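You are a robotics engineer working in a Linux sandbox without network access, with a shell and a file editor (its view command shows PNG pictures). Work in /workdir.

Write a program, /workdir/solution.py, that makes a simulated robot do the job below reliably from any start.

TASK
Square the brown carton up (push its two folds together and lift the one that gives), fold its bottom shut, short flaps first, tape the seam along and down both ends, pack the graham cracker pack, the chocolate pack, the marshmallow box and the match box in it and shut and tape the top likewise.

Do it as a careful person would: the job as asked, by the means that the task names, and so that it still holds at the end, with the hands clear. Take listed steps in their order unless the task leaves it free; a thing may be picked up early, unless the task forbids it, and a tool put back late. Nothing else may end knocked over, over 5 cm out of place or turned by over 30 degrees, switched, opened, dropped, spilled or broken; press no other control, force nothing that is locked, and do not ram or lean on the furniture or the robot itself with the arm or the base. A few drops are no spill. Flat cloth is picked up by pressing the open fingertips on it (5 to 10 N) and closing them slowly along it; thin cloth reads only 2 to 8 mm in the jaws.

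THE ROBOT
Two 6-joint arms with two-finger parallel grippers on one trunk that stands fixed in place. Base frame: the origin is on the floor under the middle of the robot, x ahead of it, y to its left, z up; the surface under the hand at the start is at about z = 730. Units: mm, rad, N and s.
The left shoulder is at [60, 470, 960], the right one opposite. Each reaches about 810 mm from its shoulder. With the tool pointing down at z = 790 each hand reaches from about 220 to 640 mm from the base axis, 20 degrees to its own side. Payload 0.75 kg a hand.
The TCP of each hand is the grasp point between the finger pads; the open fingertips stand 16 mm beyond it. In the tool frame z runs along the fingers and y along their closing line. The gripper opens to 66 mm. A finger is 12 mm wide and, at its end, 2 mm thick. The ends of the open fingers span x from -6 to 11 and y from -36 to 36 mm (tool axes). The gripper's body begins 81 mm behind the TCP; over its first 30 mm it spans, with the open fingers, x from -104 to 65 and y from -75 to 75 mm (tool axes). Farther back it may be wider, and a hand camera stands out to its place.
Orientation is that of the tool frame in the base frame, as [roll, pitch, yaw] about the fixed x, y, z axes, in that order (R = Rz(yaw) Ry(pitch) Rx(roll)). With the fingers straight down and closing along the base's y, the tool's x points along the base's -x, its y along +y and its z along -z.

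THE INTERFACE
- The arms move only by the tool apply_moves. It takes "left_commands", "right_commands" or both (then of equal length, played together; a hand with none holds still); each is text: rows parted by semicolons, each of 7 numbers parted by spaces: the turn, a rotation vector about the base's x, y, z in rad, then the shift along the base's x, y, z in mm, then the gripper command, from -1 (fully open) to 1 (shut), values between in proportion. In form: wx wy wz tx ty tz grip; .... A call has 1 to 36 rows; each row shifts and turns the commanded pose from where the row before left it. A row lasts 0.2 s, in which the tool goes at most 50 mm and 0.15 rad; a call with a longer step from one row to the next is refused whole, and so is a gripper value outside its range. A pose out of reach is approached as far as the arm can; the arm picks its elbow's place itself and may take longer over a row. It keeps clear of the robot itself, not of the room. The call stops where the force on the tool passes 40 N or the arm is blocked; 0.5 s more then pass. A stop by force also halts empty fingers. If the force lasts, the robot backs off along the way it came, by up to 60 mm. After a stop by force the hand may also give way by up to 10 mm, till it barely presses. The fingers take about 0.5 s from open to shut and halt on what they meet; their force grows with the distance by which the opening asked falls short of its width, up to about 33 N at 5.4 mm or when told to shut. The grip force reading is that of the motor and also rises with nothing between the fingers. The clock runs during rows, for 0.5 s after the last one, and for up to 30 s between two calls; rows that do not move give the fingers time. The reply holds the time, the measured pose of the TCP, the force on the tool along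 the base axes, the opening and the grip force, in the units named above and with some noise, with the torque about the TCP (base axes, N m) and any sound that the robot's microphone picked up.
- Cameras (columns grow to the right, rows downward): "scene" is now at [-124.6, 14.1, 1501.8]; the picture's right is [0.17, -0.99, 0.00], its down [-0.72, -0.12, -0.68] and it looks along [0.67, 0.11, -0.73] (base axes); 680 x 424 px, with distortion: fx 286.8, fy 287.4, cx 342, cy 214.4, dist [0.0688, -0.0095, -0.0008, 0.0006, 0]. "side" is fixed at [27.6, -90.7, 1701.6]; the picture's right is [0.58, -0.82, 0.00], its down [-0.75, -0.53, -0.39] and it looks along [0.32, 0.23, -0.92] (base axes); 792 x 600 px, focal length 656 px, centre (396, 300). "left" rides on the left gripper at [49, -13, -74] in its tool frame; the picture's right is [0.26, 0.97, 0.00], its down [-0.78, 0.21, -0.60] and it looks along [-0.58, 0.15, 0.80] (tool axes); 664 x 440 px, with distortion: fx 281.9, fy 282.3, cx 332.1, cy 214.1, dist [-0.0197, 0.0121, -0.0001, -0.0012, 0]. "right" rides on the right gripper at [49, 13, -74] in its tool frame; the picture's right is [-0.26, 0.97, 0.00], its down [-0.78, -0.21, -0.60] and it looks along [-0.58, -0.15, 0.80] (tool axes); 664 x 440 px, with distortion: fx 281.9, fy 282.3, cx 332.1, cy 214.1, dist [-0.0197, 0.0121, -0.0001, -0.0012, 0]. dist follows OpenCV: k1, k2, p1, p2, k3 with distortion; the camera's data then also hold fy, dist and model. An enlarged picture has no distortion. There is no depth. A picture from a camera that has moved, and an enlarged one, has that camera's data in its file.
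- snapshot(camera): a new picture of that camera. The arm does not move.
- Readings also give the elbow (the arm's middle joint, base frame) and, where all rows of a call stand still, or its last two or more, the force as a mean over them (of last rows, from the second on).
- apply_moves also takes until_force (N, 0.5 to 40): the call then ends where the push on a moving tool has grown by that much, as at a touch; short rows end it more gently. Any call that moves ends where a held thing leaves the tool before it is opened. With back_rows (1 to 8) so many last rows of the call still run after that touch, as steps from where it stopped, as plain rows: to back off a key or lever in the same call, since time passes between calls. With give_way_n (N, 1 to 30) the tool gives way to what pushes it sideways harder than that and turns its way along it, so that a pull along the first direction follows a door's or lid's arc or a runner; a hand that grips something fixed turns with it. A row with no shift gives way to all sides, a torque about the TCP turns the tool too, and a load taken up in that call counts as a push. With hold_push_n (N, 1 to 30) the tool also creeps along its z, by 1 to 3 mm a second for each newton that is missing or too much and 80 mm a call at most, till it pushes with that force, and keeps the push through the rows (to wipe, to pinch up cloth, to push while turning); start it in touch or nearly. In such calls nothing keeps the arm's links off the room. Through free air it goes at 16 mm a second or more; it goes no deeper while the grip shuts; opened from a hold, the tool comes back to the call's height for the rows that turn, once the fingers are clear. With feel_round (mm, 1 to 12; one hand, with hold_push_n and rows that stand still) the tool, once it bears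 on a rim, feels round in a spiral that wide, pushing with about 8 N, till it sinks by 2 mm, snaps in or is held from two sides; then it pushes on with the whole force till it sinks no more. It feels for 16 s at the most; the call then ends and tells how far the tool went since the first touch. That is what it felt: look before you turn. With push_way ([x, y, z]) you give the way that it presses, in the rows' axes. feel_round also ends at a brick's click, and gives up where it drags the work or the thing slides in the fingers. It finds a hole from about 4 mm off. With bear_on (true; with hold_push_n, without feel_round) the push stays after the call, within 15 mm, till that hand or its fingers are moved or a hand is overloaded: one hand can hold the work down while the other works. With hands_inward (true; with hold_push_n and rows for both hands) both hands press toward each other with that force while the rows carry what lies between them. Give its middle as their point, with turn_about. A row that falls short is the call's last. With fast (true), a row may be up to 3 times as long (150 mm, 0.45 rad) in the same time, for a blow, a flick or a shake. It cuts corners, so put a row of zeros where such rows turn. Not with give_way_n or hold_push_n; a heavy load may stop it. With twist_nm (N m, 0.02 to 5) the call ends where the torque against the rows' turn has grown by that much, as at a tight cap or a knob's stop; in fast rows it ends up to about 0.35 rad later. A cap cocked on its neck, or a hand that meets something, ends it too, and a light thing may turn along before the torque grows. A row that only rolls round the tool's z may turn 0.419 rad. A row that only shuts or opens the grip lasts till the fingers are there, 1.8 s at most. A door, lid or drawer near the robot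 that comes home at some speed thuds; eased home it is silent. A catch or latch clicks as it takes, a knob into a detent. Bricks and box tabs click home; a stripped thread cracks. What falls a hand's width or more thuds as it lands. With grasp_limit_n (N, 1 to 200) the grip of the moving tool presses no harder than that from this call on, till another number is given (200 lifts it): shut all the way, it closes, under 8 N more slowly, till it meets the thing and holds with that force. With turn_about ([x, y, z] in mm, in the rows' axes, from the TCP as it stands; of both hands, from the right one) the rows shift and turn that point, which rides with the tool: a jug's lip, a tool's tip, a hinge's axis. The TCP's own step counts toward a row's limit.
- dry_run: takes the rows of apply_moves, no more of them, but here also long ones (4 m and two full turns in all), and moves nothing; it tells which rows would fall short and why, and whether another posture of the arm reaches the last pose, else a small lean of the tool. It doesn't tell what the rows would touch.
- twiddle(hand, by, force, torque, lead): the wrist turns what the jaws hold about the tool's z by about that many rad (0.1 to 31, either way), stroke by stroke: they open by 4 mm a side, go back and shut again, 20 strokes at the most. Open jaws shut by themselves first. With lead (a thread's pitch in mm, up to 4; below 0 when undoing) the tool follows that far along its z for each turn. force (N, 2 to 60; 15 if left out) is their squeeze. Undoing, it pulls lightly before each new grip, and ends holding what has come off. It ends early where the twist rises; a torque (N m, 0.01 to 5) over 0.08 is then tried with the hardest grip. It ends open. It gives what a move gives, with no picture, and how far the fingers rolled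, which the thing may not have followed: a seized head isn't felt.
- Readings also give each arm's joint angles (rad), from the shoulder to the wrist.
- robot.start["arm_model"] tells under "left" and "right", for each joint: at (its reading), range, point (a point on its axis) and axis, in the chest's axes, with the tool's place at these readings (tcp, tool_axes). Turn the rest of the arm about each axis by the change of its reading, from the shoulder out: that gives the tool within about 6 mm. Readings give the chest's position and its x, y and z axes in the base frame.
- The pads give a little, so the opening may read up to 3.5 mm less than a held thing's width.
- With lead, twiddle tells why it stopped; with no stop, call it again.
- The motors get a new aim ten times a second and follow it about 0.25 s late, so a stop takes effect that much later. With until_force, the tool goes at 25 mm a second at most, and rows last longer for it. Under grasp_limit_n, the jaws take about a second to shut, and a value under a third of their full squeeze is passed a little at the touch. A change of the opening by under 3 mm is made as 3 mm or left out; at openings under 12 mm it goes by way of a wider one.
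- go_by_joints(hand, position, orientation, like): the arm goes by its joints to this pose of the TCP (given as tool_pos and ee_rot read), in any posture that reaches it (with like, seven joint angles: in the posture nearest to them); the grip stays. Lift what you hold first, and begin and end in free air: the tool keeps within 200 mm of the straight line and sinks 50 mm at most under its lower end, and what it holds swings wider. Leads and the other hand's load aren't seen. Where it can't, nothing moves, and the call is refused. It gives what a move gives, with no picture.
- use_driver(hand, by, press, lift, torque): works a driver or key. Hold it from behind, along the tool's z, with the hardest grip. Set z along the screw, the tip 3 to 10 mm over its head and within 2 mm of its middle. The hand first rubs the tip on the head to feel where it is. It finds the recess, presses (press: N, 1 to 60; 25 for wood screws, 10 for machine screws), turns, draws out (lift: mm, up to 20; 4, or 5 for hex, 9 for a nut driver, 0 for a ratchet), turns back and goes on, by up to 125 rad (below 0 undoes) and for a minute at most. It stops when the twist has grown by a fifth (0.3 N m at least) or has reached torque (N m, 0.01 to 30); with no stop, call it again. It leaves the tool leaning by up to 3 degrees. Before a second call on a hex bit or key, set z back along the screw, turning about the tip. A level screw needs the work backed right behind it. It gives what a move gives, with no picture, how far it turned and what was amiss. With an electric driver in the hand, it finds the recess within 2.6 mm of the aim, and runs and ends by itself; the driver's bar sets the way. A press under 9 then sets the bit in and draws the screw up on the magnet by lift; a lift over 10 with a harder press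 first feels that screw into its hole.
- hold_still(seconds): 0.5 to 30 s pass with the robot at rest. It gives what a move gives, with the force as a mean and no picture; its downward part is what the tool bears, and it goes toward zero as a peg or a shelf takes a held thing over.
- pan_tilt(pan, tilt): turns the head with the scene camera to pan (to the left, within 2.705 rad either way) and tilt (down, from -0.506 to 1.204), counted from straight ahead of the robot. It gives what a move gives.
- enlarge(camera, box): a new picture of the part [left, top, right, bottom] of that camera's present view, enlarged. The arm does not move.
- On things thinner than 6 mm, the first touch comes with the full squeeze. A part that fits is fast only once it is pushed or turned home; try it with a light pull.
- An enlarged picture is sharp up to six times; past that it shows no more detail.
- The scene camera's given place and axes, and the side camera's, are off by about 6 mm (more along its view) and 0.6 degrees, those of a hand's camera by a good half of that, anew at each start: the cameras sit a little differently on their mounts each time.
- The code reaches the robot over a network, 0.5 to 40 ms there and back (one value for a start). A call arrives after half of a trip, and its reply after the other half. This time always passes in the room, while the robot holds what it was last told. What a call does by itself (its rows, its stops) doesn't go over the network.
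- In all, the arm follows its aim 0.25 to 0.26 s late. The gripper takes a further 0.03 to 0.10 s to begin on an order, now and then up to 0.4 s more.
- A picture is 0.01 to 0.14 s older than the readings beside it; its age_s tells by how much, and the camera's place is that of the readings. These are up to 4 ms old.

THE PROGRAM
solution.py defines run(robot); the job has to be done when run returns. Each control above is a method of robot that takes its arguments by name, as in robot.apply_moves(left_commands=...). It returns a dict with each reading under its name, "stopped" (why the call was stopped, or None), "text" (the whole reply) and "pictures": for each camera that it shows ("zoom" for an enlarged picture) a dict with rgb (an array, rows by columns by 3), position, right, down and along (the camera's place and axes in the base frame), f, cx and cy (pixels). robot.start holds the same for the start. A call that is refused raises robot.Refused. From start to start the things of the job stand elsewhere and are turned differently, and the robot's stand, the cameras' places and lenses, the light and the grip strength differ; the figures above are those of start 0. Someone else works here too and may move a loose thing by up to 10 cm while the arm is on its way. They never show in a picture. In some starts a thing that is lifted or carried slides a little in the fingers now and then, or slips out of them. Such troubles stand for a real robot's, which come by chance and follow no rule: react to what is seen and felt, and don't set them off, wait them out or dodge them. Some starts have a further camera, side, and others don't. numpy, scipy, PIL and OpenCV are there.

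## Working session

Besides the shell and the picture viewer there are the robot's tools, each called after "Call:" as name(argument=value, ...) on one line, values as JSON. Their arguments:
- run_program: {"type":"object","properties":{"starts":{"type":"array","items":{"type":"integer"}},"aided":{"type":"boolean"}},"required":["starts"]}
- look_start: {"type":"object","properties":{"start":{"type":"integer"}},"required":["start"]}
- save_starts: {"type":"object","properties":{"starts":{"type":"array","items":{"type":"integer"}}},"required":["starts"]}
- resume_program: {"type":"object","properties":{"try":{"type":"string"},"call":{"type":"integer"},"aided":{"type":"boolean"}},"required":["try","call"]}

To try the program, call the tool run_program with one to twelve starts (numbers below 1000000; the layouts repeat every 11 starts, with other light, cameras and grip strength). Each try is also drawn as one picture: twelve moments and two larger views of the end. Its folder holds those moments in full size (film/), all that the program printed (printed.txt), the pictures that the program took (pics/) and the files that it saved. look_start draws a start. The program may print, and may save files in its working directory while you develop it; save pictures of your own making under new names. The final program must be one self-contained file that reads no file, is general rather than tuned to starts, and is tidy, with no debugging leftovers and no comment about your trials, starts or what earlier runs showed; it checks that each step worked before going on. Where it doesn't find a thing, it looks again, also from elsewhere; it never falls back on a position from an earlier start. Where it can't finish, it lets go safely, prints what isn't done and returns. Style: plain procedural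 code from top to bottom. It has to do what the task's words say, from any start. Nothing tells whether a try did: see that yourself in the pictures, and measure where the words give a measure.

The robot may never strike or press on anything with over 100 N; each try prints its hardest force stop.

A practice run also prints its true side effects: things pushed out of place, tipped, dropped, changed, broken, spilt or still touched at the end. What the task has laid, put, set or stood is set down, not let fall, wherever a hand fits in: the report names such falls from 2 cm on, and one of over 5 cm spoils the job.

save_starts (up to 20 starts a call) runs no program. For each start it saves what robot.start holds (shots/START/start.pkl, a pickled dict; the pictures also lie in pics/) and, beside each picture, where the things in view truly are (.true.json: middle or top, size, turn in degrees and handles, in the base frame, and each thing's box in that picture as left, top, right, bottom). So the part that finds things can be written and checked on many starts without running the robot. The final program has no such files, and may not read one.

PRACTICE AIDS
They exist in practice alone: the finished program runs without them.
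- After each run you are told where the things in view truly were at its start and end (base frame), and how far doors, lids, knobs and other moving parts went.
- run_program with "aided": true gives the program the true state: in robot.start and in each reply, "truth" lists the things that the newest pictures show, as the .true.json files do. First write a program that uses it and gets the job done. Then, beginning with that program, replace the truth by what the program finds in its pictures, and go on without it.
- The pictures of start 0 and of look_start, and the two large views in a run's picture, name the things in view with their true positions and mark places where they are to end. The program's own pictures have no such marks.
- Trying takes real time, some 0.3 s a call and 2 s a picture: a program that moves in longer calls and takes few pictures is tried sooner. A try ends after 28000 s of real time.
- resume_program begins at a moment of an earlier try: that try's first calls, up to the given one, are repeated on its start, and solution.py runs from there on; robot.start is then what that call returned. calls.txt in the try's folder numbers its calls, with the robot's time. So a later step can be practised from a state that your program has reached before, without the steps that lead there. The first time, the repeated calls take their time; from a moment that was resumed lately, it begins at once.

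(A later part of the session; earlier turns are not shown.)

```bash
cd /workdir; cat src/8atape.py src/6square.py
```

```text
# ---------------------------------------------------------------- taping

END = LENGTH / 2 + BOARD
WRIST_UNDER = vec(0, 0, 0, -1.8, -0.8, -2.5)


def gun_attitude(yaw, pitch, roll=90):
    return turn(Z, yaw) @ turn(Y, pitch) @ turn(X, roll)


def wielding(roller, attitude):
    """The right hand's pose that puts the gun's roller at a place."""
    place, R = state['held']
    return roller + attitude @ (place - ROLLER), attitude @ R


def rolling(along, height, pitch, aside=0):
    """The right hand's pose with the roller at a place along the seam, and at a height above the shut flaps."""
    return wielding(on_box(along, aside + state['track'], 2 + height), gun_attitude(state['box'][2], pitch))


def beside():
    return rolling(END + 25, UPENDED - state['rim'], 80, -170)


def on_nose(pose):
    """Poses that roll the gun up from lying at a pose till it stands on its roller, and lift it."""
    poses = []
    for part in np.linspace(0, 1, 11):
        attitude = gun_attitude(pose[2] - (pose[2] + 5) * part, 55 * part, 90 * part)
        height = ROLLER[2] * abs(attitude[2, 2]) + 12 * np.hypot(*attitude[2, :2])
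        poses.append(wielding(placed(np.r_[ROLLER[:2], height], pose), attitude))
    return poses + [wielding(vec(520, -350, 800), gun_attitude(-8, 60))]


def take_gun():
    try:
        return take('right', GUN, find_gun(), WORK_GRIP, 22, FULL_SQUEEZE, WRIST_UNDER)
    except Trouble:
        if not parked('right'):
            let_go('right')
            park('right')
        raise


def lift_gun(pose):
    note('   gun', pose, tr('tape gun'))
    need(go('right', on_nose(pose), step=15) and swing('right', beside()), 'the tape gun slipped')
    go('right', rolling(END + 15, max(40, UPENDED - state['rim']), 80, -80), step=20)


def lay_gun():
    p, R = aim('right')
    roller = p + R @ state['held'][1].T @ (ROLLER - state['held'][0])
    poses = on_nose(GUN_DOCK)[::-1]
    if gap('right') > 15:
        if roller[1] > -320:
            go('right', [raised((p, R), max(0, on_box(0, 0, 25)[2] - roller[2])), beside()])
        swing('right', poses[0], vec(0, 0, 0, -2, -0.8, 0.8))
        go('right', poses[1:], step=15)
    let_go('right')
    park('right')


def sight_gun():
    """Hold the gun over the far end, and see how far it has swung in the fingers and where the carton stands."""
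    go('right', rolling(END + 5, 40, 80), step=12)
    settle('right', within=2)
    p, R = tip_pose('right')
    view = scene_view(p - 110 * Z, 400)
    band = np.array([[[x, -40, z] for x in range(30, 130, 5)] for z in (-3, 0, 9, 13, 45, 49, 58, 61)], float)

    def match(grip):
        hue, saturation, _ = sample(view, 'hsv', p + (band - grip[0]) @ grip[1] @ R.T).T
        rows = (saturation * (np.abs(hue - 30) < 15)).mean(axis=0)
        return rows[2:6].mean() - rows[[0, 1, 6, 7]].mean()

    grips = [(WORK_GRIP[0], turn(Y, swung) @ WORK_GRIP[1]) for swung in np.arange(-12, 12.1, 0.25)]
    scores = np.convolve([match(grip) for grip in grips], np.ones(7) / 7, 'same')
    note('   swung', np.argmax(scores) / 4 - 12, 'score', round(100 * scores.max()))
    need(scores.max() > 0.15 and gap('right') > 15, 'the tape gun is not in the hand as it should be')
    state['held'] = grips[np.argmax(scores)]
    find_box()
    gunlog('sighted', False)


def hold_box(along):
    """Press the carton down with the left hand, behind or before its middle."""
    lean, skew = (42, 40) if along < 0 else (55, 80)
    travel('left', holding_down(along, 70, 0, lean, skew))
    go('left', holding_down(along, 5, 0, lean, skew))
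    go('left', holding_down(along, -22, 0, lean, skew), step=6)
    rep('   holding', 'left')


def release_box():
    if not parked('left'):
        shift('left', 70 * Z)
        park('left')


def press_roller(poses, twist):
    """Go through poses till the tape is heard to take or the gun bears a twist; returns the number of the last one."""
    def torque():
        return np.array(state['reading']['right_ft_torque']) @ box_axes()[1]

    free, rips = torque(), state['rips']
    for k, pose in enumerate(poses):
        need(go('right', pose, step=4), 'the tape gun ran into something')
        if state['rips'] > rips or abs(torque() - free) > twist:
            break
    gunlog('press %d' % k, False)
    return k


def tape_far_end(more):
    go('right', [rolling(END + 24, 25, 85), rolling(END + 22, -52, 85)], step=8)
    settle('right', within=2)
    depth = 4 * press_roller([rolling(END - 4 * k, -52, 85) for k in range(11)], 0.8) + 4 + more
    go('right', [rolling(END - depth, height, 85) for height in (-52, -4)], step=4)
    gunlog('up')
    go('right', [rolling(END + 20, -8, 85), rolling(END + 20, 25, 85)], step=8)


def tape_top(more):
    def at(along, height):
        return rolling(along, height, 72.5 + along / 15)

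    rips = state['rips']
    go('right', at(END - 22, 26), step=8)
    settle('right', within=1.5)
    need(creep({'right': -Z}, 36, give=6, step=3), 'the roller does not find the carton')
    height = 26 + (aim('right')[0] - at(END - 22, 26)[0])[2] - 3 - more
    gunlog('down %.0f' % height, False)
    go('right', [at(END - 13, height), at(END - 75, height)], step=4)
    gunlog('top')
    state['tacked'] |= state['rips'] > rips
    need(state['tacked'], 'the tape does not take on the flaps')
    release_box()
    find_box()
    go('right', at(-END - 3, height + 2), step=4)
    gunlog('top')
    go('right', at(-END - 3, 25), step=8)


def tape_near_end(more):
    pitch, onward = (22, 6) if state['rim'] == UPENDED else (26, 3)

    def at(depth, height):
        return rolling(-END - 12 + depth, height + 0.9 * depth, pitch)

    go('right', [rolling(-END - 30, 25, 45), rolling(-END - 30, 0, pitch)], step=8)
    hold_box(30)
    go('right', rolling(-END - 22, -10, pitch), step=4)
    settle('right', within=2)
    depth = 3 * press_roller([at(3 * k, -10) for k in range(10)], 0.7) + onward + more
    go('right', [at(depth, -10), at(depth, -50)], step=4)
    gunlog('down')
    go('right', [rolling(-END - 30, -45, pitch + 3), rolling(-END - 30, 0, 35)], step=6)
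    go('right', [rolling(-END - 30, 60, 45), rolling(-END - 30, 60, 60, -120)], step=12)


def bare(view, places):
    """Whether there is a stretch without tape among places on the seam, given along it and above the shut flaps."""
    points = np.array([[[on_box(along, middle + aside, 2 + height) for aside in range(-9, 10, 2)] for along, height in places]
                       for middle in (-45, 0, 45)])
    right, seam, left = np.log(10 + np.median(sample(view, 'rgb', points), axis=2))
    contrast = np.min([np.linalg.norm(seam - card, axis=1) for card in (left, right, (left + right) / 2)], axis=0)
    note('   tape', np.round(100 * contrast).astype(int))
    return bool(np.any(np.convolve(contrast < 0.05, np.ones(3), 'valid') == 3))


def untaped():
    """Which of the far end, the top and the near end still lack tape."""
    find_box()
    view = scene_view(on_box(-20, 0, 0), 450)
    top = bare(view, [(along, 0) for along in np.arange(-END + 5, END - 4, 4)])
    near = bare(view, [(-END, -depth) for depth in range(6, 48, 4)])
    view = view_from('right', [on_box(END + 100, aside, 110) for aside in (-80, -110, -140)], on_box(END, 0, -30))
    need(view, 'the far end cannot be seen')
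    return bare(view, [(END, -depth) for depth in range(6, 48, 4)]), top, near


def lay_strip(more, track):
    """Run the gun up the far end, along the seam and down the near end, `more` mm deeper and `track` mm to the left."""
    pose = take_gun()
    state.update(held=WORK_GRIP, track=track)
    try:
        lift_gun(pose)
        go('left', holding_down(-45, -22), step=6)
        sight_gun()
        tape_far_end(more)
        sight_gun()
        tape_top(more)
        tape_near_end(more)
        release_box()
    finally:
        lay_gun()


def tape_seam():
    for more, track in ((0, 0), (2, 0), (3, 7), (3, -7), (6, 0), (5, 0)):
        try:
            if state['tacked']:
                release_box()
                find_box()
                hold_box(-45)
            lay_strip(more, track)
            need(not any(untaped()), 'a part of the seam is bare')
            return
        except Trouble as trouble:
            note('   TROUBLE', repr(trouble), where(trouble)); dlook(w=900, tag='trouble')
            print('Taping again, as %s.' % trouble)
    raise Trouble('the tape does not take all along the seam')


# ---------------------------------------------------------------- squaring the carton up

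BENCH = vec(385, 55, -90)


def edgewise(toward, lean):
    """Tool orientation that leans on the fingers' edge, the tips ahead and the camera on top."""
    return frame(leaning(toward, lean), np.cross(toward, Z))


def find_tube(guess):
    """The lying tube's pose and the angle of its short walls, which are near a guess."""
    view = scene_view(placed(vec(140, 0, 60), guess), 750)
    rims = [(view, 0, *rim(view, ('card',), ('table', 'paper')))]
    fits = [fit_outlines(rims, lambda numbers: [placed(lying(numbers[3]), numbers)], guess + vec(0, 0, 0, more), (20, 20, 5, 15))
            for more in (0, -25, 15)]
    numbers, doubt, count = max(fits, key=lambda fit: fit[2])
    note('   tube', numbers, doubt, count, len(rims[0][2]), 'true', true_tube())
    need(count > 45 and doubt.max() < 4, 'the carton is not where it was')
    return numbers


def drag():
    """Slide the flat carton under two fingertips to where both hands can work on it."""
    for _ in range(7):
        flat = find_flat()[0]
        note('   flat', flat, true_tube())
        if np.all(np.abs(flat - BENCH) < (16, 16, 4.5)):
            return flat
        for lean in (10, 14, 18, 22):
            tips = [{hand: (placed(vec(along, 0, 10), flat + (BENCH - flat) * part), edgewise(-SIDE[hand] * Y, lean))
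                     for hand, along in zip(HANDS, (35, 325))} for part in np.linspace(0, 1, 6)]
            if all(posture(hand, (p - 12 * SIDE[hand] * Y, R)) is not None for pair in tips for hand, (p, R) in pair.items()):
                break
        jaws(0, 0)
        for hand in HANDS:
            travel(hand, raised(tips[0][hand], 70))
        move(**{hand: raised(tips[0][hand], 8) for hand in HANDS}, step=15)
        need(creep({hand: -Z for hand in HANDS}, 30, give=6), 'the fingers do not find the carton')
        rep('   on it')
        deeper = {hand: np.clip((35 - np.linalg.norm(force(hand))) / 2.5, 0, 4) for hand in HANDS}
        depth = {hand: (aim(hand)[0] - tips[0][hand][0])[2] - deeper[hand] for hand in HANDS}
        move(**{hand: [raised(pair[hand], depth[hand]) for pair in tips] for hand in HANDS}, step=10)
        move(**{hand: (aim(hand)[0] + np.clip(lag(hand), -8, 8) * vec(1, 1, 0), aim(hand)[1]) for hand in HANDS}, step=4)
        rep('   dragged')
        move(**{hand: raised(tips[-1][hand], 70) for hand in HANDS}, step=10)
        park(*HANDS)
    raise Trouble('the flat carton does not follow the fingers')


def squeeze_open(flat, height):
    """Push the folds together, the right one at a height, and lift that one. Returns the path of its hand if it gave."""
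    across = turn(Z, flat[2]) @ X
    stop, fold = placed(-21 * X, flat), placed((LENGTH + WIDTH + 16) * X, flat)
    hook = frame(leaning(-across, 25), -across)
    outer = -33 * hook[:, 1]
    ready = {'left': (stop + 10 * Z, edgewise(across, 18)), 'right': (fold - outer + 10 * Z, hook)}
    jaws(0, 66)
    for hand in HANDS:
        travel(hand, raised(ready[hand], 90))
    move(**ready, step=20)
    settle(*HANDS)
    need(creep({hand: -Z for hand in HANDS}, 26), 'the fingers do not find the table')
    rep('   table')
    table = tip('right')[2]
    go('right', ((fold - outer) * vec(1, 1, 0) + (table + height) * Z, hook), step=5)
    settle('right', within=0.5)
    need(creep({'right': -across}, 62, step=2.5), 'the fingers do not find the folds')
    rep('   folds')
    stop, hinge, span = aim('left')[0], tip('right') - WIDTH * across - 5.6 * Z, np.linalg.norm(tip('right') + outer - tip('left'))
    note('   height', tip('right')[2] - table, 'span', span)

    def lifted(angle, push):
        return hinge + (WIDTH - push) * (np.cos(np.radians(angle)) * across + np.sin(np.radians(angle)) * Z), hook

    def backing(push, lean=18):
        return stop + push * across + (lean - 18) * 0.2 * Z, edgewise(across, lean)

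    gave = move(left=[backing(8), backing(14), backing(14), backing(11)],
                right=[lifted(3, 11), lifted(7, 18), lifted(14, 18), lifted(24, 14)], step=3)
    rep('   24'); note('   span', np.linalg.norm(tip('right') + outer - tip('left')) - span)
    if gave and np.linalg.norm(tip('right') + outer - tip('left')) < span - 4:
        return lifted, backing
    move(left=backing(-6), right=lifted(1, -8), step=8)
    return None


def square():
    """Open the flat carton, and bend it past square for long enough that it rests square."""
    for height in (10, 8.5, 11.5, 7, 10):
        flat = drag()
        paths = squeeze_open(flat, height)
        if paths:
            break
        move(**{hand: raised(aim(hand), 90) for hand in HANDS})
        park(*HANDS)
    need(paths, 'the folds do not give')
    lifted, backing = paths
    move(left=[backing(6, 26), backing(5, 35)], right=[lifted(32, 12), lifted(45, 11)], step=8)
    go('right', [lifted(angle, push) for angle, push in ((55, 11), (65, 12), (75, 14), (84, 16), (90, 17))], step=8)
    rep('   90')
    go('left', [raised(backing(-6, 35), 8), raised(backing(-30, 30), 70), raised(backing(-170, 18), 220)], step=15)
    go('right', [lifted(angle, push) for angle, push in ((98, 17), (106, 15), (114, 12), (122, 9), (130, 7), (137, 6))], step=8)
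    rep('   135')
    state['robot'].hold_still(seconds=10)
    shift('right', 130 * Z, step=25)
    park(*HANDS)
    *pose, angle = find_tube(np.r_[flat, 90])
    need(angle > 70, 'the carton does not stay square')
    state['box'] = np.r_[placed((LENGTH + WIDTH * np.cos(np.radians(angle))) / 2 * X, pose)[:2], pose[2]]


def is_standing():
    """Get clear, and see whether the tube stands on its flaps or lies on its side."""
    park(*HANDS)
    upended, (x, y, yaw) = see_carton([np.array(lying(90)) - LENGTH / 2 * X, standing(UPENDED, 0, 0)], 90)
    state['box'] = vec(x, y, yaw % 180 - 180)
    state.pop('bulk', None)
    if upended:
        stands(box=vec(x, y, (yaw + 120) % 180 - 120), rim=UPENDED, short=0, long=0)
    return upended


def stand_up():
    """Pinch the upper bottom flap, and set the tube down on its top flaps."""
    if is_standing():
        return
    middle, pinch = placed((WIDTH / 2 + 3) * Z, state['box']), vec(0, -95, WIDTH / 2 + 2)
    facing, final = state['box'][2], FLAP_STATION[2] - 180
    goal = placed(0 * Z, FLAP_STATION)
    aside = goal - 45 * Y

    def hanging(place, yaw, pitch, clearance):
        attitude = turn(Z, yaw) @ turn(X, -pitch)
        centre = np.array(place)
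        centre[2] = TABLE + 132 * np.sin(np.radians(pitch)) + 82 * np.cos(np.radians(pitch)) + clearance
        return centre + attitude @ pinch, attitude @ frame(Y, -Z)

    inward, R = turn(Z, facing) @ Y, hanging(middle, facing, 25, 0)[1]
    on_flap = middle + turn(Z, facing) @ pinch
    jaws(right=56)
    travel('right', (on_flap - 65 * inward + 100 * Z, R))
    go('right', [(on_flap - 65 * inward + 8 * Z, R), (on_flap, R)], step=15)
    settle('right')
    state['right']['gap'] = 0
    go('right', (on_flap + 45 * inward - 45 * R[:, 2], R), step=6)
    jaws(right=0)
    need(gap('right') > 0.5, 'the fingers missed the flap')
    go('right', hanging(middle, facing, 25, 30), step=12)
    parts = np.linspace(0, 1, 7)[1:]
    tipping = [hanging(middle + (aside - middle) * part ** 0.5, facing + (-135 - facing) * part ** 2, 25 + 65 * part, 32) for part in parts]
    turning = [hanging(aside + (goal - aside) * part ** 2, -135 + (final + 135) * part, 90, 32 - 8 * part) for part in parts]
    need(go('right', tipping + turning, step=20), 'the carton slipped')
    go('right', hanging(goal, final, 90, 0), step=6)
    rep('   stood', 'right')
    jaws(right=40)
    shift('right', 75 * Z)
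    stands(box=FLAP_STATION, rim=UPENDED, short=0, long=0)
    need(is_standing(), 'the carton does not stand')
```

```bash
cd /workdir; cat src/7flaps.py src/8bturn.py
```

```text
# ---------------------------------------------------------------- folding the flaps

# Height of the upper long flaps' creases above the table; the short flaps' lie a little lower.
UPENDED, UPRIGHT, STEP = 182., 103., 4.
# Poses of the standing carton: its middle, and the yaw of its seam.
FLAP_STATION = vec(372, -45, -45)
TAPE_STATION = {UPENDED: vec(365, -120, -12), UPRIGHT: vec(400, -115, -12)}


def standing(rim_height, short, long):
    """The standing carton, with its upper flaps bent inward by these angles."""
    parts = [block(vec(LENGTH + 2 * BOARD, WIDTH + 2 * BOARD, rim_height - 6))]
    for yaw, angle in ((0, short), (180, short), (-90, long), (90, long)):
        reach, half, crease = (WIDTH / 2, LENGTH / 2 - 2, rim_height - 2) if yaw % 180 else (LENGTH / 2, WIDTH / 2 - 3, rim_height - 6)
        end = (-reach + FLAP * np.sin(np.radians(angle)), crease + FLAP * np.cos(np.radians(angle)))
        parts.append(np.array(slab((-reach, crease), end, half)) @ turn(Z, yaw).T)
    return parts


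def stands(**news):
    """Note the standing carton's pose (box), its rim's height, or how far its short or long flaps are bent inward."""
    state.update(news)
    flare = FLAP * np.sin(np.radians(max(0, -state['long'])))
    size = vec(LENGTH / 2 + 5, WIDTH / 2 + 5 + flare, state['rim'] + 5 + FLAP * (state['long'] < 80))
    state['bulk'] = placed(0 * Z, state['box']), box_axes()[0], size


def fit_carton(view, shapes, yaws=(0,)):
    """Which of these shapes the carton has in a view, and its pose; None if none of them fits."""
    rims = [(view, 0, *rim(view, ('card',), ('table', 'paper'), most=500))]
    fits = [(*fit_outlines(rims, lambda pose: [placed(parts, pose)], state['box'] + yaw * Z, (20, 20, 8), (gate, 25, 10, 5, 3)), k)
            for k, parts in enumerate(shapes) for yaw in yaws for gate in (30, 110)]
    pose, doubt, count, shape = max(fits, key=lambda fit: fit[2])
    empty = share(view, placed(shapes[shape], pose), 'table')
    note('   box', view['camera'], pose, doubt, [fit[2] for fit in fits], len(rims[0][2]), round(100 * empty), 'true', true_box())
    return (shape, pose) if count > 60 and empty < 0.1 and doubt.max() < 3 else None


def see_carton(shapes, height):
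    """Look for the carton, first as it last stood, then turned any way."""
    for view in looks(placed(height * Z, state['box']), 680):
        found = fit_carton(view, shapes)
        if not found or np.abs(found[1] - state['box']).max() > 15:
            found = fit_carton(view, shapes, range(-60, 91, 30))
        if found:
            return found
    raise Trouble('the carton is not in sight')


def box_parts():
    return standing(state['rim'], state['short'], state['long'])


def find_box():
    """Look where the carton stands now."""
    stands(box=see_carton([box_parts()], state['rim'] - 20)[1])


def expect_box():
    """With the hands at the ready, see that nobody has moved the carton meanwhile."""
    found = fit_carton(scene_view(on_box(0, 0, -20), 680), [box_parts()])
    need(not found or np.abs(found[1] - state['box']).max() < 15, 'the carton has been moved')


def on_box(x, y, z):
    """A point given along the seam, to its left and above the rim."""
    return placed(vec(x, y, state['rim'] + z), state['box'])


def box_axes():
    return turn(Z, state['box'][2]) @ X, turn(Z, state['box'][2]) @ Y


def pushing(toward, lean):
    """Tool orientation that leans on the fingers' edge, the tips ahead and the camera below."""
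    return edgewise(unit(toward), lean) @ turn(Z, 180)


def on_flap(crease, inward, angle, radius, off, R):
    """The pose of shut fingers that touch the outer face of a flap, bent inward by an angle."""
    along = np.sin(np.radians(angle)) * inward + np.cos(np.radians(angle)) * Z
    outer = np.sin(np.radians(angle)) * Z - np.cos(np.radians(angle)) * inward
    return crease + radius * along + (2 + off + 5.5 * abs(R[:, 0] @ outer) + 2 * abs(R[:, 1] @ outer)) * outer, R


def fold_short():
    """Bend both short flaps far into the carton, for long enough that they rest level."""
    seam, _ = box_axes()

    def at(angle, off=0):
        # The hands lean far, which keeps their bodies out from between the long flaps.
        radius, lean = np.clip(85 - angle / 1.5, 42, 55), np.clip(167 - angle, 25, 48)
        return {hand: on_flap(on_box(-113 * SIDE[hand], 0, -STEP), SIDE[hand] * seam, angle, radius, off, pushing(SIDE[hand] * seam, lean))
                for hand in HANDS}

    jaws(0, 0)
    for hand in HANDS:
        travel(hand, at(0, off=30)[hand])
    expect_box()
    move(**at(0, off=20), step=15)
    settle(*HANDS)
    bent = move(**together([at(angle) for angle in range(0, 166, 15)]), step=8) and all(lag(hand)[2] > -20 for hand in HANDS)
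    rep('   bent')
    state['robot'].hold_still(seconds=12)
    move(**together([at(angle) for angle in range(140, 50, -20)]), step=10)
    move(**{hand: raised(aim(hand), 90) for hand in HANDS})
    stands(short=87)
    park(*HANDS)
    need(bent, 'a short flap did not go down')


def bring_box(goal):
    """Take the carton by its right long flap to a pose, unless it stands there."""
    for _ in range(4):
        find_box()
        start, lift = state['box'], 25 if state['rim'] == UPENDED else 2
        if np.all(np.abs(start - goal) < (9, 9, 5)):
            return
        bent = turn(X, -state['long'])
        R = bent @ turn(Y, -0.55 * state['long']) @ DOWN

        def at(part, radius=48, height=0):
            pose = start + (goal - start) * part
            return placed(vec(0, -WIDTH / 2 - BOARD / 2, state['rim'] + height) + radius * bent @ Z, pose), turn(Z, pose[2]) @ R

        jaws(right=56)
        travel('right', at(0, 115))
        go('right', at(0), step=15)
        settle('right')
        jaws(right=0)
        rep('   pinched', 'right')
        need(gap('right') > 0.5, 'the fingers missed the flap')
        go('right', [at(part, height=lift) for part in np.linspace(0, 1, 4)], step=12)
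        go('right', at(1), step=6)
        settle('right', within=2)
        jaws(right=40)
        go('right', at(1, 125), step=15)
        stands(box=goal)
        park('right')
    raise Trouble('the carton does not stay where it is put')


def holding_down(along, height, aside=0, lean=42, skew=40):
    """The pose of the open left hand across the seam, at a height above the shut flaps."""
    return on_box(along, aside, 6.5 + height), pushing(turn(Z, -skew) @ box_axes()[0], lean)


def fold_long():
    """Fold both long flaps, and leave the left hand holding them down."""
    seam, side = box_axes()
    attitude = {'left': pushing(0.3 * seam - side, 48), 'right': pushing(side - 0.2 * seam, 48)}

    def at(angle, off=-6, radius=62):
        return {hand: on_flap(on_box(15, 81.5 * SIDE[hand], 0), -SIDE[hand] * side, angle, radius, off, attitude[hand]) for hand in HANDS}

    first = state['long'] - 20
    jaws(0, 0)
    for hand in HANDS:
        travel(hand, raised(at(first, 5, 105)[hand], 40))
    expect_box()
    move(**together([at(first, 5, 105), at(first, 5)]), step=15)
    settle(*HANDS)
    for angle in np.linspace(first, 30, 7)[1:]:
        move(**at(angle), step=8)
        if any(np.linalg.norm(lag(hand)) > 18 for hand in HANDS):
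            rep('   jam')
            move(**at(first, 5), step=8)
            raise Trouble('the long flaps jam')
    rep('   30')
    move(**together([at(angle) for angle in (45, 60, 75, 90)]), step=8)
    rep('   90')
    state['robot'].hold_still(seconds=10)
    stands(long=52)
    go('left', [at(angle, 0)['left'] for angle in (80, 60, 40)], step=15)
    state['left']['gap'] = 66
    go('left', holding_down(-45, 75, 25))
    go('left', [holding_down(-45, height, aside) for height, aside in ((45, 14), (22, 6), (0, 0), (-20, 0))], step=8)
    p, R = aim('right')
    go('right', [(p + 25 * Z, R), (p + 70 * Z - 70 * side, R)], step=15)
    stands(long=90, tacked=False)
    park('right')
    rep('   held', 'left'); dlook(on_box(0, 0, 0), 500, 'held')


def fold_flaps():
    station = TAPE_STATION[state['rim']]
    if state['long'] <= 0:
        bring_box(FLAP_STATION)
        fold_short()
        bring_box(np.r_[np.clip(state['edge'] + 100, station[0], 400), station[1:]])
    else:
        find_box()
    fold_long()


# ---------------------------------------------------------------- turning the carton over

ON_END_STATION, UPRIGHT_STATION = vec(375, -15, 0), vec(375, -35, -5)
FLARE = -56.


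def on_end():
    """Get clear, and see whether the carton stands on one end, with its mouth toward the robot."""
    park(*HANDS)
    parts = standing(UPRIGHT, 0, 0)
    tipped, pose = see_carton([parts, [np.asarray(part) @ turn(Y, -90).T + vec(90, 0, END) for part in parts]], 110)
    stands(box=pose)
    if tipped:
        state['bulk'] = *state['bulk'][:2], vec(95, WIDTH / 2 + 5, 2 * END)
    return tipped


def tip_over():
    """Clamp the long walls near one end between the backs of the shut fingers, and lift: the carton swings onto the other end."""
    if on_end():
        return
    start = np.r_[placed(-75 * X, state['box'])[:2], state['box'][2]]

    def clamping(part, half, clearance=0):
        pose, angle = start + (ON_END_STATION + 30 * X - start) * part, np.pi / 2 * part
        side = turn(Z, pose[2]) @ Y
        back = turn(side, 82 * part - 42) @ Z
        height = (UPENDED - 58) * np.cos(angle) + (END + 75) * np.sin(angle) + clearance
        return {hand: (placed(vec(0, SIDE[hand] * half, height), pose), frame(-back - 0.445 * SIDE[hand] * side, -side)) for hand in HANDS}

    def excess():
        return (lag('right') - lag('left')) @ unit(aim('left')[0] - aim('right')[0]) - 14

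    jaws(0, 0)
    for hand in HANDS:
        travel(hand, clamping(0, 130)[hand])
    expect_box()
    move(**clamping(0, 98), step=15)
    settle(*HANDS)
    half = 94
    while excess() < 0:
        half -= 2
        need(half > 66 and move(**clamping(0, half), step=4), 'the hands do not get hold of the carton')
    for part in np.linspace(0, 1, 7)[1:]:
        move(**clamping(part, half, 16), step=12)
        note('   part', part, half, excess())
        need(excess() > -10, 'the carton slipped from the hands')
        half += np.clip(excess(), -6, 6) / 2
    move(**clamping(1, half, -4), step=4)
    move(**together([clamping(1, 105), clamping(1, 135)]), step=8)
    stands(box=ON_END_STATION)
    state['bulk'] = *state['bulk'][:2], vec(95, WIDTH / 2 + 5, 2 * END)
    need(on_end(), 'the carton did not tip over')


def set_upright():
    """Pinch the right long flap of the carton on end, and lift: the carton swings onto its bottom."""
    if not on_end():
        return
    start = np.r_[placed(-60 * X, state['box'])[:2], state['box'][2]]

    def pinching(part, clearance=0, off=0):
        pose, angle = start + (UPRIGHT_STATION + 25 * X - start) * part, np.pi / 2 * part
        R = turn(Z, pose[2]) @ turn(Y, 90 * part - 68) @ DOWN
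        height = (END + 25) * np.cos(angle) + 153 * np.sin(angle) + clearance
        return placed(vec(0, -WIDTH / 2 - BOARD / 2, height), pose) - off * R[:, 2], R

    jaws(right=56)
    travel('right', pinching(0, off=65))
    go('right', pinching(0), step=15)
    settle('right')
    jaws(right=0)
    rep('   pinched', 'right')
    need(gap('right') > 0.5, 'the fingers missed the flap')
    go('right', [pinching(part, 25) for part in np.linspace(0, 1, 5)[1:]], step=12)
    go('right', pinching(1), step=6)
    rep('   upright', 'right')
    jaws(right=40)
    go('right', pinching(1, off=70), step=15)
    stands(box=UPRIGHT_STATION)
    need(not on_end(), 'the carton did not come upright')


def turn_over():
    insist(tip_over)
    insist(set_upright)
    stands(rim=UPRIGHT, short=0, long=0)


def flare():
    """Bend both long flaps outward for good, to make room for the hand."""
    bring_box(PACKING_STATION)

    def at(angle, radius=55):
        reach, rise = radius * np.sin(np.radians(angle)), radius * np.cos(np.radians(angle))
        return {hand: (on_box(0, SIDE[hand] * (WIDTH / 2 + 33 + reach), rise), turn(Z, state['box'][2]) @ DOWN) for hand in HANDS}

    jaws(66, 66)
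    for hand in HANDS:
        travel(hand, raised(at(-25)[hand], 60))
    expect_box()
    move(**at(-25), step=15)
    settle(*HANDS)
    move(**together([at(angle) for angle in (0, 15, 30, 45, 60, 75, 92)]), step=8)
    rep('   flared')
    state['robot'].hold_still(seconds=10)
    move(**together([at(angle) for angle in (75, 60, 45, 30)]), step=10)
    move(**{hand: raised(aim(hand), 70) for hand in HANDS})
    stands(long=FLARE)
    park(*HANDS)
```

```bash
cd /workdir; cat src/3see.py src/4survey.py
```

```text
# ---------------------------------------------------------------- seeing

# hue from, hue to (degrees, counted on past 360), saturation from, saturation to, least brightness
COLOURS = {'card': (18, 48, 0.25, 0.64, 0.18), 'table': (60, 150, 0.09, 0.31, 0.11), 'paper': (0, 360, 0, 0.2, 0.5),
           'green': (70, 135, 0.35, 1, 0.12), 'purple': (250, 322, 0.25, 1, 0.12), 'pink': (322, 368, 0.18, 0.56, 0.25),
           'yellow': (35, 58, 0.62, 1, 0.2), 'red': (350, 374, 0.58, 1, 0.15), 'roll': (15, 36, 0.68, 1, 0.15),
           'dull table': (60, 170, 0.07, 0.31, 0.11), 'shade': (40, 62, 0.09, 0.5, 0.11), 'inside': (12, 140, 0.3, 1, 0.02),
           'lit': (0, 360, 0, 1, 0)}
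# Limits of brightness, against the table's.
LIGHT = {'dull table': (0, 1.33), 'shade': (0, 0.8), 'lit': (0.8, np.inf)}
TABLE_TINT = np.float32([0.894, 1, 0.793])
CORNERS = np.array([[x, y, z] for x in (-0.5, 0.5) for y in (-0.5, 0.5) for z in (-0.5, 0.5)])
MOUNT_SPREAD = {'left': vec(2.5, 2.5, 5, 0.005, 0.005, 0.005), 'right': vec(2.5, 2.5, 5, 0.005, 0.005, 0.005),
                'scene': vec(4, 4, 8, 0.008, 0.008, 0.008)}
OFFSET_SPREAD = np.radians([0.7, 0.5, 0.5, 2.5, 2, 2.5])
PLAN = np.stack(np.meshgrid(np.arange(150, 860, 2.), np.arange(-720, 560, 2.), [TABLE]), axis=-1)[:, :, 0]

LENGTH, WIDTH, HEIGHT, FLAP, BOARD = 230., 160., 100., 80., 3.5

mount_error = {camera: np.zeros(6) for camera in MOUNT_SPREAD}
balance = {}


def as_view(camera, picture):
    """A picture with its colours balanced on the table, and with what is needed to place its camera."""
    view = dict(picture, camera=camera, place=np.array(picture['position']),
                axes=np.column_stack([picture['right'], picture['down'], picture['along']]))
    rgb = cv2.GaussianBlur(picture['rgb'].astype(np.float32) / 255, (0, 0), 0.8)
    hue, saturation, brightness = cv2.split(cv2.cvtColor(rgb, cv2.COLOR_RGB2HSV))
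    table = rgb[(hue > 56) & (hue < 175) & (saturation > 0.08) & (saturation < 0.36) & (brightness > 0.15)]
    if len(table) > 0.05 * hue.size:
        balance[camera] = TABLE_TINT / np.median(table / table[:, 1:2], axis=0), np.median(table[:, 1])
    gain, view['level'] = balance.get(camera, (1, 0.4))
    view['hsv'] = cv2.cvtColor(rgb * gain, cv2.COLOR_RGB2HSV)
    if camera in HANDS:
        p, R = read_pose(camera)
        view.update(joints=read_joints(camera), place=R.T @ (view['place'] - p), axes=R.T @ view['axes'])
    return view


def eye(view):
    """The calibrated place and axes of the camera that took a view."""
    camera = view['camera']
    error = mount_error[camera]
    place, axes = view['place'] + view['axes'] @ error[:3], view['axes'] @ rotation(error[3:])
    if camera in HANDS:
        p, R = forward(camera, view['joints'] + joint_offset[camera])
        return p + R @ place, R @ axes
    return place, axes


def project(view, points):
    place, axes = eye(view)
    local = (points - place) @ axes
    return local[..., :2] / np.maximum(local[..., 2:], 15) * view['f'] + vec(view['cx'], view['cy'])


def hand_view(hand):
    reply = state['robot'].enlarge(camera=hand, box=state['full'][hand])
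    return as_view(hand, reply['pictures']['zoom'])


def scene_view(point, width):
    """An enlarged picture from the head, about `width` mm across at a point."""
    whole = state['scene']
    rows, columns = whole['rgb'].shape[:2]
    half = min(width * whole['f'] / np.linalg.norm(point - whole['place']), columns) / 2 * vec(1, rows / columns)
    middle = np.clip(project(whole, point), half, vec(columns, rows) - half)
    reply = state['robot'].enlarge(camera='scene', box=[int(v) for v in np.r_[middle - half, middle + half]])
    return as_view('scene', reply['pictures']['zoom'])


def sample(view, kind, points):
    """A picture's colours, as 'rgb' or 'hsv', at points."""
    pixels = np.clip(project(view, points), 0, np.array(view[kind].shape[1::-1]) - 1).astype(int)
    return view[kind][pixels[..., 1], pixels[..., 0]]


def mask(view, *colours):
    hue, saturation, brightness = cv2.split(view['hsv'])
    found = np.zeros(hue.shape, bool)
    for colour in colours:
        first, last, pale, strong, dark = COLOURS[colour]
        dim, bright = vec(*LIGHT.get(colour, (0, np.inf))) * view['level']
        found |= (((hue - first) % 360 <= last - first) & (saturation >= pale) & (saturation <= strong)
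                  & (brightness >= max(dark, dim)) & (brightness <= bright))
    return found.astype(np.uint8)


def tidied(cells, least, fill=1):
    """A mask without its specks and gaps."""
    cells = cv2.morphologyEx(cells, cv2.MORPH_OPEN, np.ones((least, least), np.uint8))
    return cv2.morphologyEx(cells, cv2.MORPH_CLOSE, np.ones((fill, fill), np.uint8))


def stretches(view, colours, area):
    """The patches of these colours that are larger than an area, in pixels."""
    _, labels, stats, _ = cv2.connectedComponentsWithStats(tidied(mask(view, *colours), 5))
    return ((labels > 0) & (stats[:, cv2.CC_STAT_AREA] > area)[labels]).astype(np.uint8)


def grown(cells, by):
    return cv2.dilate(cells, np.ones((1 + 2 * int(by),) * 2, np.uint8))


def border(outside, within, most):
    """Pixels where the outside of a thing ends, each with its outward direction."""
    rows, columns = np.nonzero(within & outside & grown(1 - outside, 1))
    keep = slice(None, None, 1 + len(rows) // most)
    rows, columns = rows[keep], columns[keep]
    soft = cv2.GaussianBlur(outside.astype(np.float32), (0, 0), 2)
    outward = np.column_stack([cv2.Sobel(soft, -1, *order)[rows, columns] for order in ((1, 0), (0, 1))])
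    outward /= np.linalg.norm(outward, axis=1, keepdims=True) + 1e-9
    return np.column_stack([columns, rows]) + 0.5 - 0.8 * outward, outward


def rim(view, colours, beyond=('table',), most=250, area=0, within=1):
    """The border of the colours beyond a thing, where it lies near the thing's own."""
    outside = stretches(view, beyond, area)
    return border(outside, within & grown(tidied(mask(view, *colours) & ~outside, 3), 4), most)


def off_outline(view, parts, pixels):
    """How far pixels lie outside the outline of convex parts, and which way that outline faces there."""
    distance, facing = np.full(len(pixels), np.inf), np.zeros((len(pixels), 2))
    for flat in project(view, np.asarray(parts)):
        corners = flat[cv2.convexHull(flat.astype(np.float32), returnPoints=False)[:, 0]]
        sides = np.roll(corners, -1, axis=0) - corners
        normals = sides[:, ::-1] * vec(1, -1) / (np.linalg.norm(sides, axis=1, keepdims=True) + 1e-9)
        beyond = pixels @ normals.T - (corners * normals).sum(axis=1)
        nearer = beyond.max(axis=1) < distance
        distance[nearer], facing[nearer] = beyond.max(axis=1)[nearer], normals[beyond.argmax(axis=1)[nearer]]
    return distance, facing


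def fit_outlines(rims, shapes, guess, spread, gates=(40, 15, 5, 2.5)):
    """Fit numbers to rims (view, shape's name, pixels, outward); shapes(numbers) gives the parts under each name.

    Returns the numbers, their uncertainty and how many pixels agree."""
    guess, spread = np.asarray(guess, float), np.asarray(spread, float)
    scaled = np.zeros(len(guess))
    for gate in gates:
        parts, kept = shapes(guess + spread * scaled), []
        for view, name, pixels, outward in rims:
            distance, facing = off_outline(view, parts[name], pixels)
            kept.append((view, name, pixels[(np.abs(distance) < gate) & ((facing * outward).sum(axis=1) > 0.7)]))

        def misses(numbers):
            parts = shapes(guess + spread * numbers)
            distance = np.concatenate([off_outline(view, parts[name], pixels)[0] for view, name, pixels in kept])
            return np.r_[np.sign(distance) * np.sqrt(np.log1p((5 * distance / gate) ** 2)) * gate / 15, numbers]

        solved = least_squares(misses, scaled, diff_step=None, max_nfev=12, ftol=1e-3, method='trf')
        scaled = solved.x
    doubt = spread * np.sqrt(np.diag(np.linalg.inv(solved.jac.T @ solved.jac)))
    shapes(guess + spread * scaled)
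    return guess + spread * scaled, doubt, sum(len(pixels) for _, _, pixels in kept)


def placed(parts, pose):
    """Parts given about a point on the table, put at a pose (x, y, yaw in degrees)."""
    return np.asarray(parts) @ turn(Z, pose[2]).T + vec(pose[0], pose[1], TABLE)


def slab(start, end, half):
    """A board that runs from one (x, z) to another, with its inner face there, `half` to either side in y."""
    along = unit(np.subtract(end, start))
    return [[x - along[1] * t, y, z + along[0] * t] for x, z in (start, end) for y in (-half, half) for t in (0, BOARD)]


def lying(angle):
    """The tube on its side, about its left fold, with the short walls at an angle to the table."""
    left, low, rise = vec(0, BOARD), vec(LENGTH, BOARD), WIDTH * vec(np.cos(np.radians(angle)), np.sin(np.radians(angle)))
    return [slab(low, left, 132.5), slab(left, left + rise, 128.5), slab(left + rise, low + rise, 132.5), slab(low + rise, low, 128.5)]


def block(size, middle=None):
    return CORNERS * size + (size[2] / 2 * Z if middle is None else middle)


def silhouette(view, parts):
    inside = np.zeros(view['rgb'].shape[:2], np.uint8)
    for flat in project(view, np.asarray(parts)):
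        cv2.fillConvexPoly(inside, cv2.convexHull(np.clip(flat, -5000, 5000).astype(np.int32)), 1)
    return inside


def share(view, parts, *colours):
    """How much of the parts' picture has one of these colours."""
    inside = silhouette(view, parts)
    return (cv2.medianBlur(mask(view, *colours), 9) & inside).sum() / max(inside.sum(), 1)


def mask_at(view, cells, grid):
    """A picture's mask at a grid of points; 0 where they are out of view."""
    pixels = (project(view, grid) - 0.5).astype(np.float32)
    return cv2.remap(cells, pixels[..., 0], pixels[..., 1], cv2.INTER_NEAREST)


def plan_view(view, colour, height):
    """In which cells of the plan a colour is seen, if it lies at a height above the table."""
    return mask_at(view, mask(view, colour), PLAN + height * Z)


def table_top(view, height=0):
    """The cells of the plan that have the table behind them."""
    cells = tidied(plan_view(view, 'table', height), 11)
    return cv2.fillConvexPoly(cells, cv2.convexHull(cv2.findNonZero(cells)), 1) if cells.any() else cells


def blobs(view, colour, height, fill=9, least=3):
    """Patches of a colour on the table, the largest first, as (middle, long and short side, yaw of the long side)."""
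    cells = tidied(tidied(plan_view(view, colour, height) & table_top(view, height), 3, fill), least)
    found = []
    for contour in sorted(cv2.findContours(cells, cv2.RETR_EXTERNAL, cv2.CHAIN_APPROX_SIMPLE)[0], key=cv2.contourArea)[::-1]:
        middle, sides, yaw = cv2.minAreaRect(contour)
        found.append((PLAN[0, 0, :2] + 2 * vec(*middle), 2 * max(sides), 2 * min(sides), yaw + 90 * (sides[1] > sides[0])))
    return found


def calibrate(views, flat):
    """Find the joints' offsets and the cameras' mounts from views of the flat carton; returns its pose."""
    def shapes(numbers):
        for k, hand in enumerate(HANDS):
            joint_offset[hand] = numbers[3 + 6 * k:9 + 6 * k]
        for k, camera in enumerate(MOUNT_SPREAD):
            mount_error[camera] = numbers[15 + 6 * k:21 + 6 * k]
        return {'flat': placed(lying(2), numbers)}

    rims = []
    for view in views:
        pixels, outward = rim(view, ('card',), most=5000)
        near = np.nonzero(np.abs(off_outline(view, placed(lying(2), flat), pixels)[0]) < 70)[0]
        rims.append((view, 'flat', pixels[near[::1 + len(near) // 140]], outward[near[::1 + len(near) // 140]]))
    spread = np.r_[15, 15, 2, OFFSET_SPREAD, OFFSET_SPREAD, np.concatenate(list(MOUNT_SPREAD.values()))]
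    return fit_outlines(rims, shapes, np.r_[flat, np.zeros(30)], spread, gates=(60, 30, 15, 8, 4, 2.5))


# ---------------------------------------------------------------- taking stock

PARKED = {'left': (vec(260, 520, 1050), DOWN), 'right': (vec(260, -520, 1050), DOWN)}
LENS = {'left': vec(49, -13, -74), 'right': vec(49, 13, -74)}
GAZE = {'left': vec(-0.40, 0.10, 0.91), 'right': vec(-0.40, -0.10, 0.91)}
SIDE = {'left': 1, 'right': -1}
PACK_SQUEEZE, FULL_SQUEEZE = 12, 200


def parked(hand):
    return np.linalg.norm(aim(hand)[0] - PARKED[hand][0]) < 15


def park(*hands):
    for hand in hands:
        if not parked(hand):
            travel(hand, PARKED[hand])


def withdraw():
    """Let go, and take both hands up and away."""
    jaws(66, 66, grasp_limit_n=FULL_SQUEEZE)
    for hand in HANDS:
        p, R = aim(hand)
        ways = ({hand: [(p + way, R)]} for way in (70 * Z, 70 * unit(Z - R[:, 2]), -70 * R[:, 2], 20 * Z))
        if not parked(hand):
            play(next(filter(None, (plan(way, 12) for way in ways)), {hand: [state[hand]['q']]}))
    park(*HANDS)


def insist(step, *arguments):
    """Do a step that begins with a new look; after trouble, get clear and begin it anew."""
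    for _ in range(3):
        try:
            return step(*arguments)
        except Trouble as trouble:
            note('   TROUBLE', repr(trouble), where(trouble)); dlook(w=900, tag='trouble')
            print('Trying again, as %s.' % trouble)
            withdraw()
    return step(*arguments)


def viewpoint(hand, place, target, roll):
    """The fingertip pose that puts a hand's camera at a place, with a target in the free part of its picture."""
    R = frame(target - place, Y) @ turn(Z, roll) @ frame(GAZE[hand], Y).T
    return place + R @ (TIP * Z - LENS[hand]), R


def view_from(hand, places, target):
    """Take a parked hand's camera to one of these places for a picture of a target; None if it gets to none."""
    poses = [viewpoint(hand, place, target, roll) for place in places for roll in range(0, 360, 30)]
    poses = [pose for pose in poses if ease(hand, pose) > 0 and clear(hand, [posture(hand, pose)])]
    if not poses:
        return None
    travel(hand, max(poses, key=lambda pose: min(ease(hand, pose), 0.25)))
    view = hand_view(hand)
    park(hand)
    return view


def looks(point, width):
    """Views of a place, as they are asked for: from the head, close and wide, then from the hands that are free."""
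    yield scene_view(point, width)
    yield scene_view(point, 1.5 * width)
    for hand in sorted(filter(parked, HANDS), key=lambda hand: -SIDE[hand] * point[1]):
        view = view_from(hand, [vec(x, point[1] + SIDE[hand] * y, 1100) for x in (380, 300) for y in (60, 160)], point)
        if view:
            yield view


def find_flat():
    """The flat carton's pose: the middle of its left fold, and the yaw of the way to the right one."""
    for view in looks(vec(400, -60, TABLE), 900):
        for middle, long, short, yaw in blobs(view, 'card', 8, fill=7, least=19):
            if 340 < long < 440 and 170 < short < 310:
                yaw = yaw % 180 - 180
                guess = np.r_[middle - 195 * (turn(Z, yaw) @ X)[:2], yaw]
                pose, _, count = fit_outlines([(view, 0, *rim(view, ('card',)))], lambda pose: [placed(lying(2), pose)], guess, (20, 20, 5))
                if count > 50:
                    return pose, view
    raise Trouble('the flat carton is not in sight')


def survey():
    """Look at the flat carton from many postures, to learn where the hands and the cameras truly are."""
    jaws(66, 66)
    park(*HANDS)
    state['robot'].pan_tilt(pan=-0.04, tilt=0.9)
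    state['scene'] = as_view('scene', state['robot'].snapshot(camera='scene')['pictures']['scene'])
    for _ in range(3):
        flat, overview = find_flat()
        middle, views = placed(195 * X, flat), [overview]
        for hand in HANDS:
            places = [vec(x, SIDE[hand] * y, z) for x, y, z in ((250, 0, 1020), (300, 170, 1040), (460, 120, 1060), (390, -40, 1080))]
            poses = [viewpoint(hand, place, middle, roll) for place in places for roll in range(0, 360, 45)]
            options = [q for q in (posture(hand, pose) for pose in poses) if q is not None and clear(hand, [q])]
            chosen = options[:1]
            while len(chosen) < 10:
                chosen.append(max(options, key=lambda q: min(np.abs((q - c) * vec(2, 2, 2, 2, 2, 1)).sum() for c in chosen)))
            while chosen:
                chosen.sort(key=lambda q: -np.abs(q - state[hand]['q']).max())
                way = blend(state[hand]['q'], chosen.pop())
                if clear(hand, way) and play({hand: way}):
                    views.append(hand_view(hand))
            park(hand)
        if np.abs(find_flat()[0] - flat).max() < 6:
            break
    numbers, doubt, count = calibrate(views, flat)
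    note('calibrated', len(views), count, 'flat', numbers[:3], 'offsets', np.degrees(numbers[3:15]), 'scene', numbers[27:30], np.degrees(numbers[30:]))
    for hand in HANDS:
        state[hand]['q'] = state[hand]['q'] + joint_offset[hand]
    need(count > 40 * len(views), 'the cameras do not agree about the carton')
    state['edge'] = np.median(PLAN[0, table_top(overview)[np.abs(PLAN[:, 0, 1] + 60) < 200].argmax(axis=1), 0])
    note('edge', state['edge'])
```

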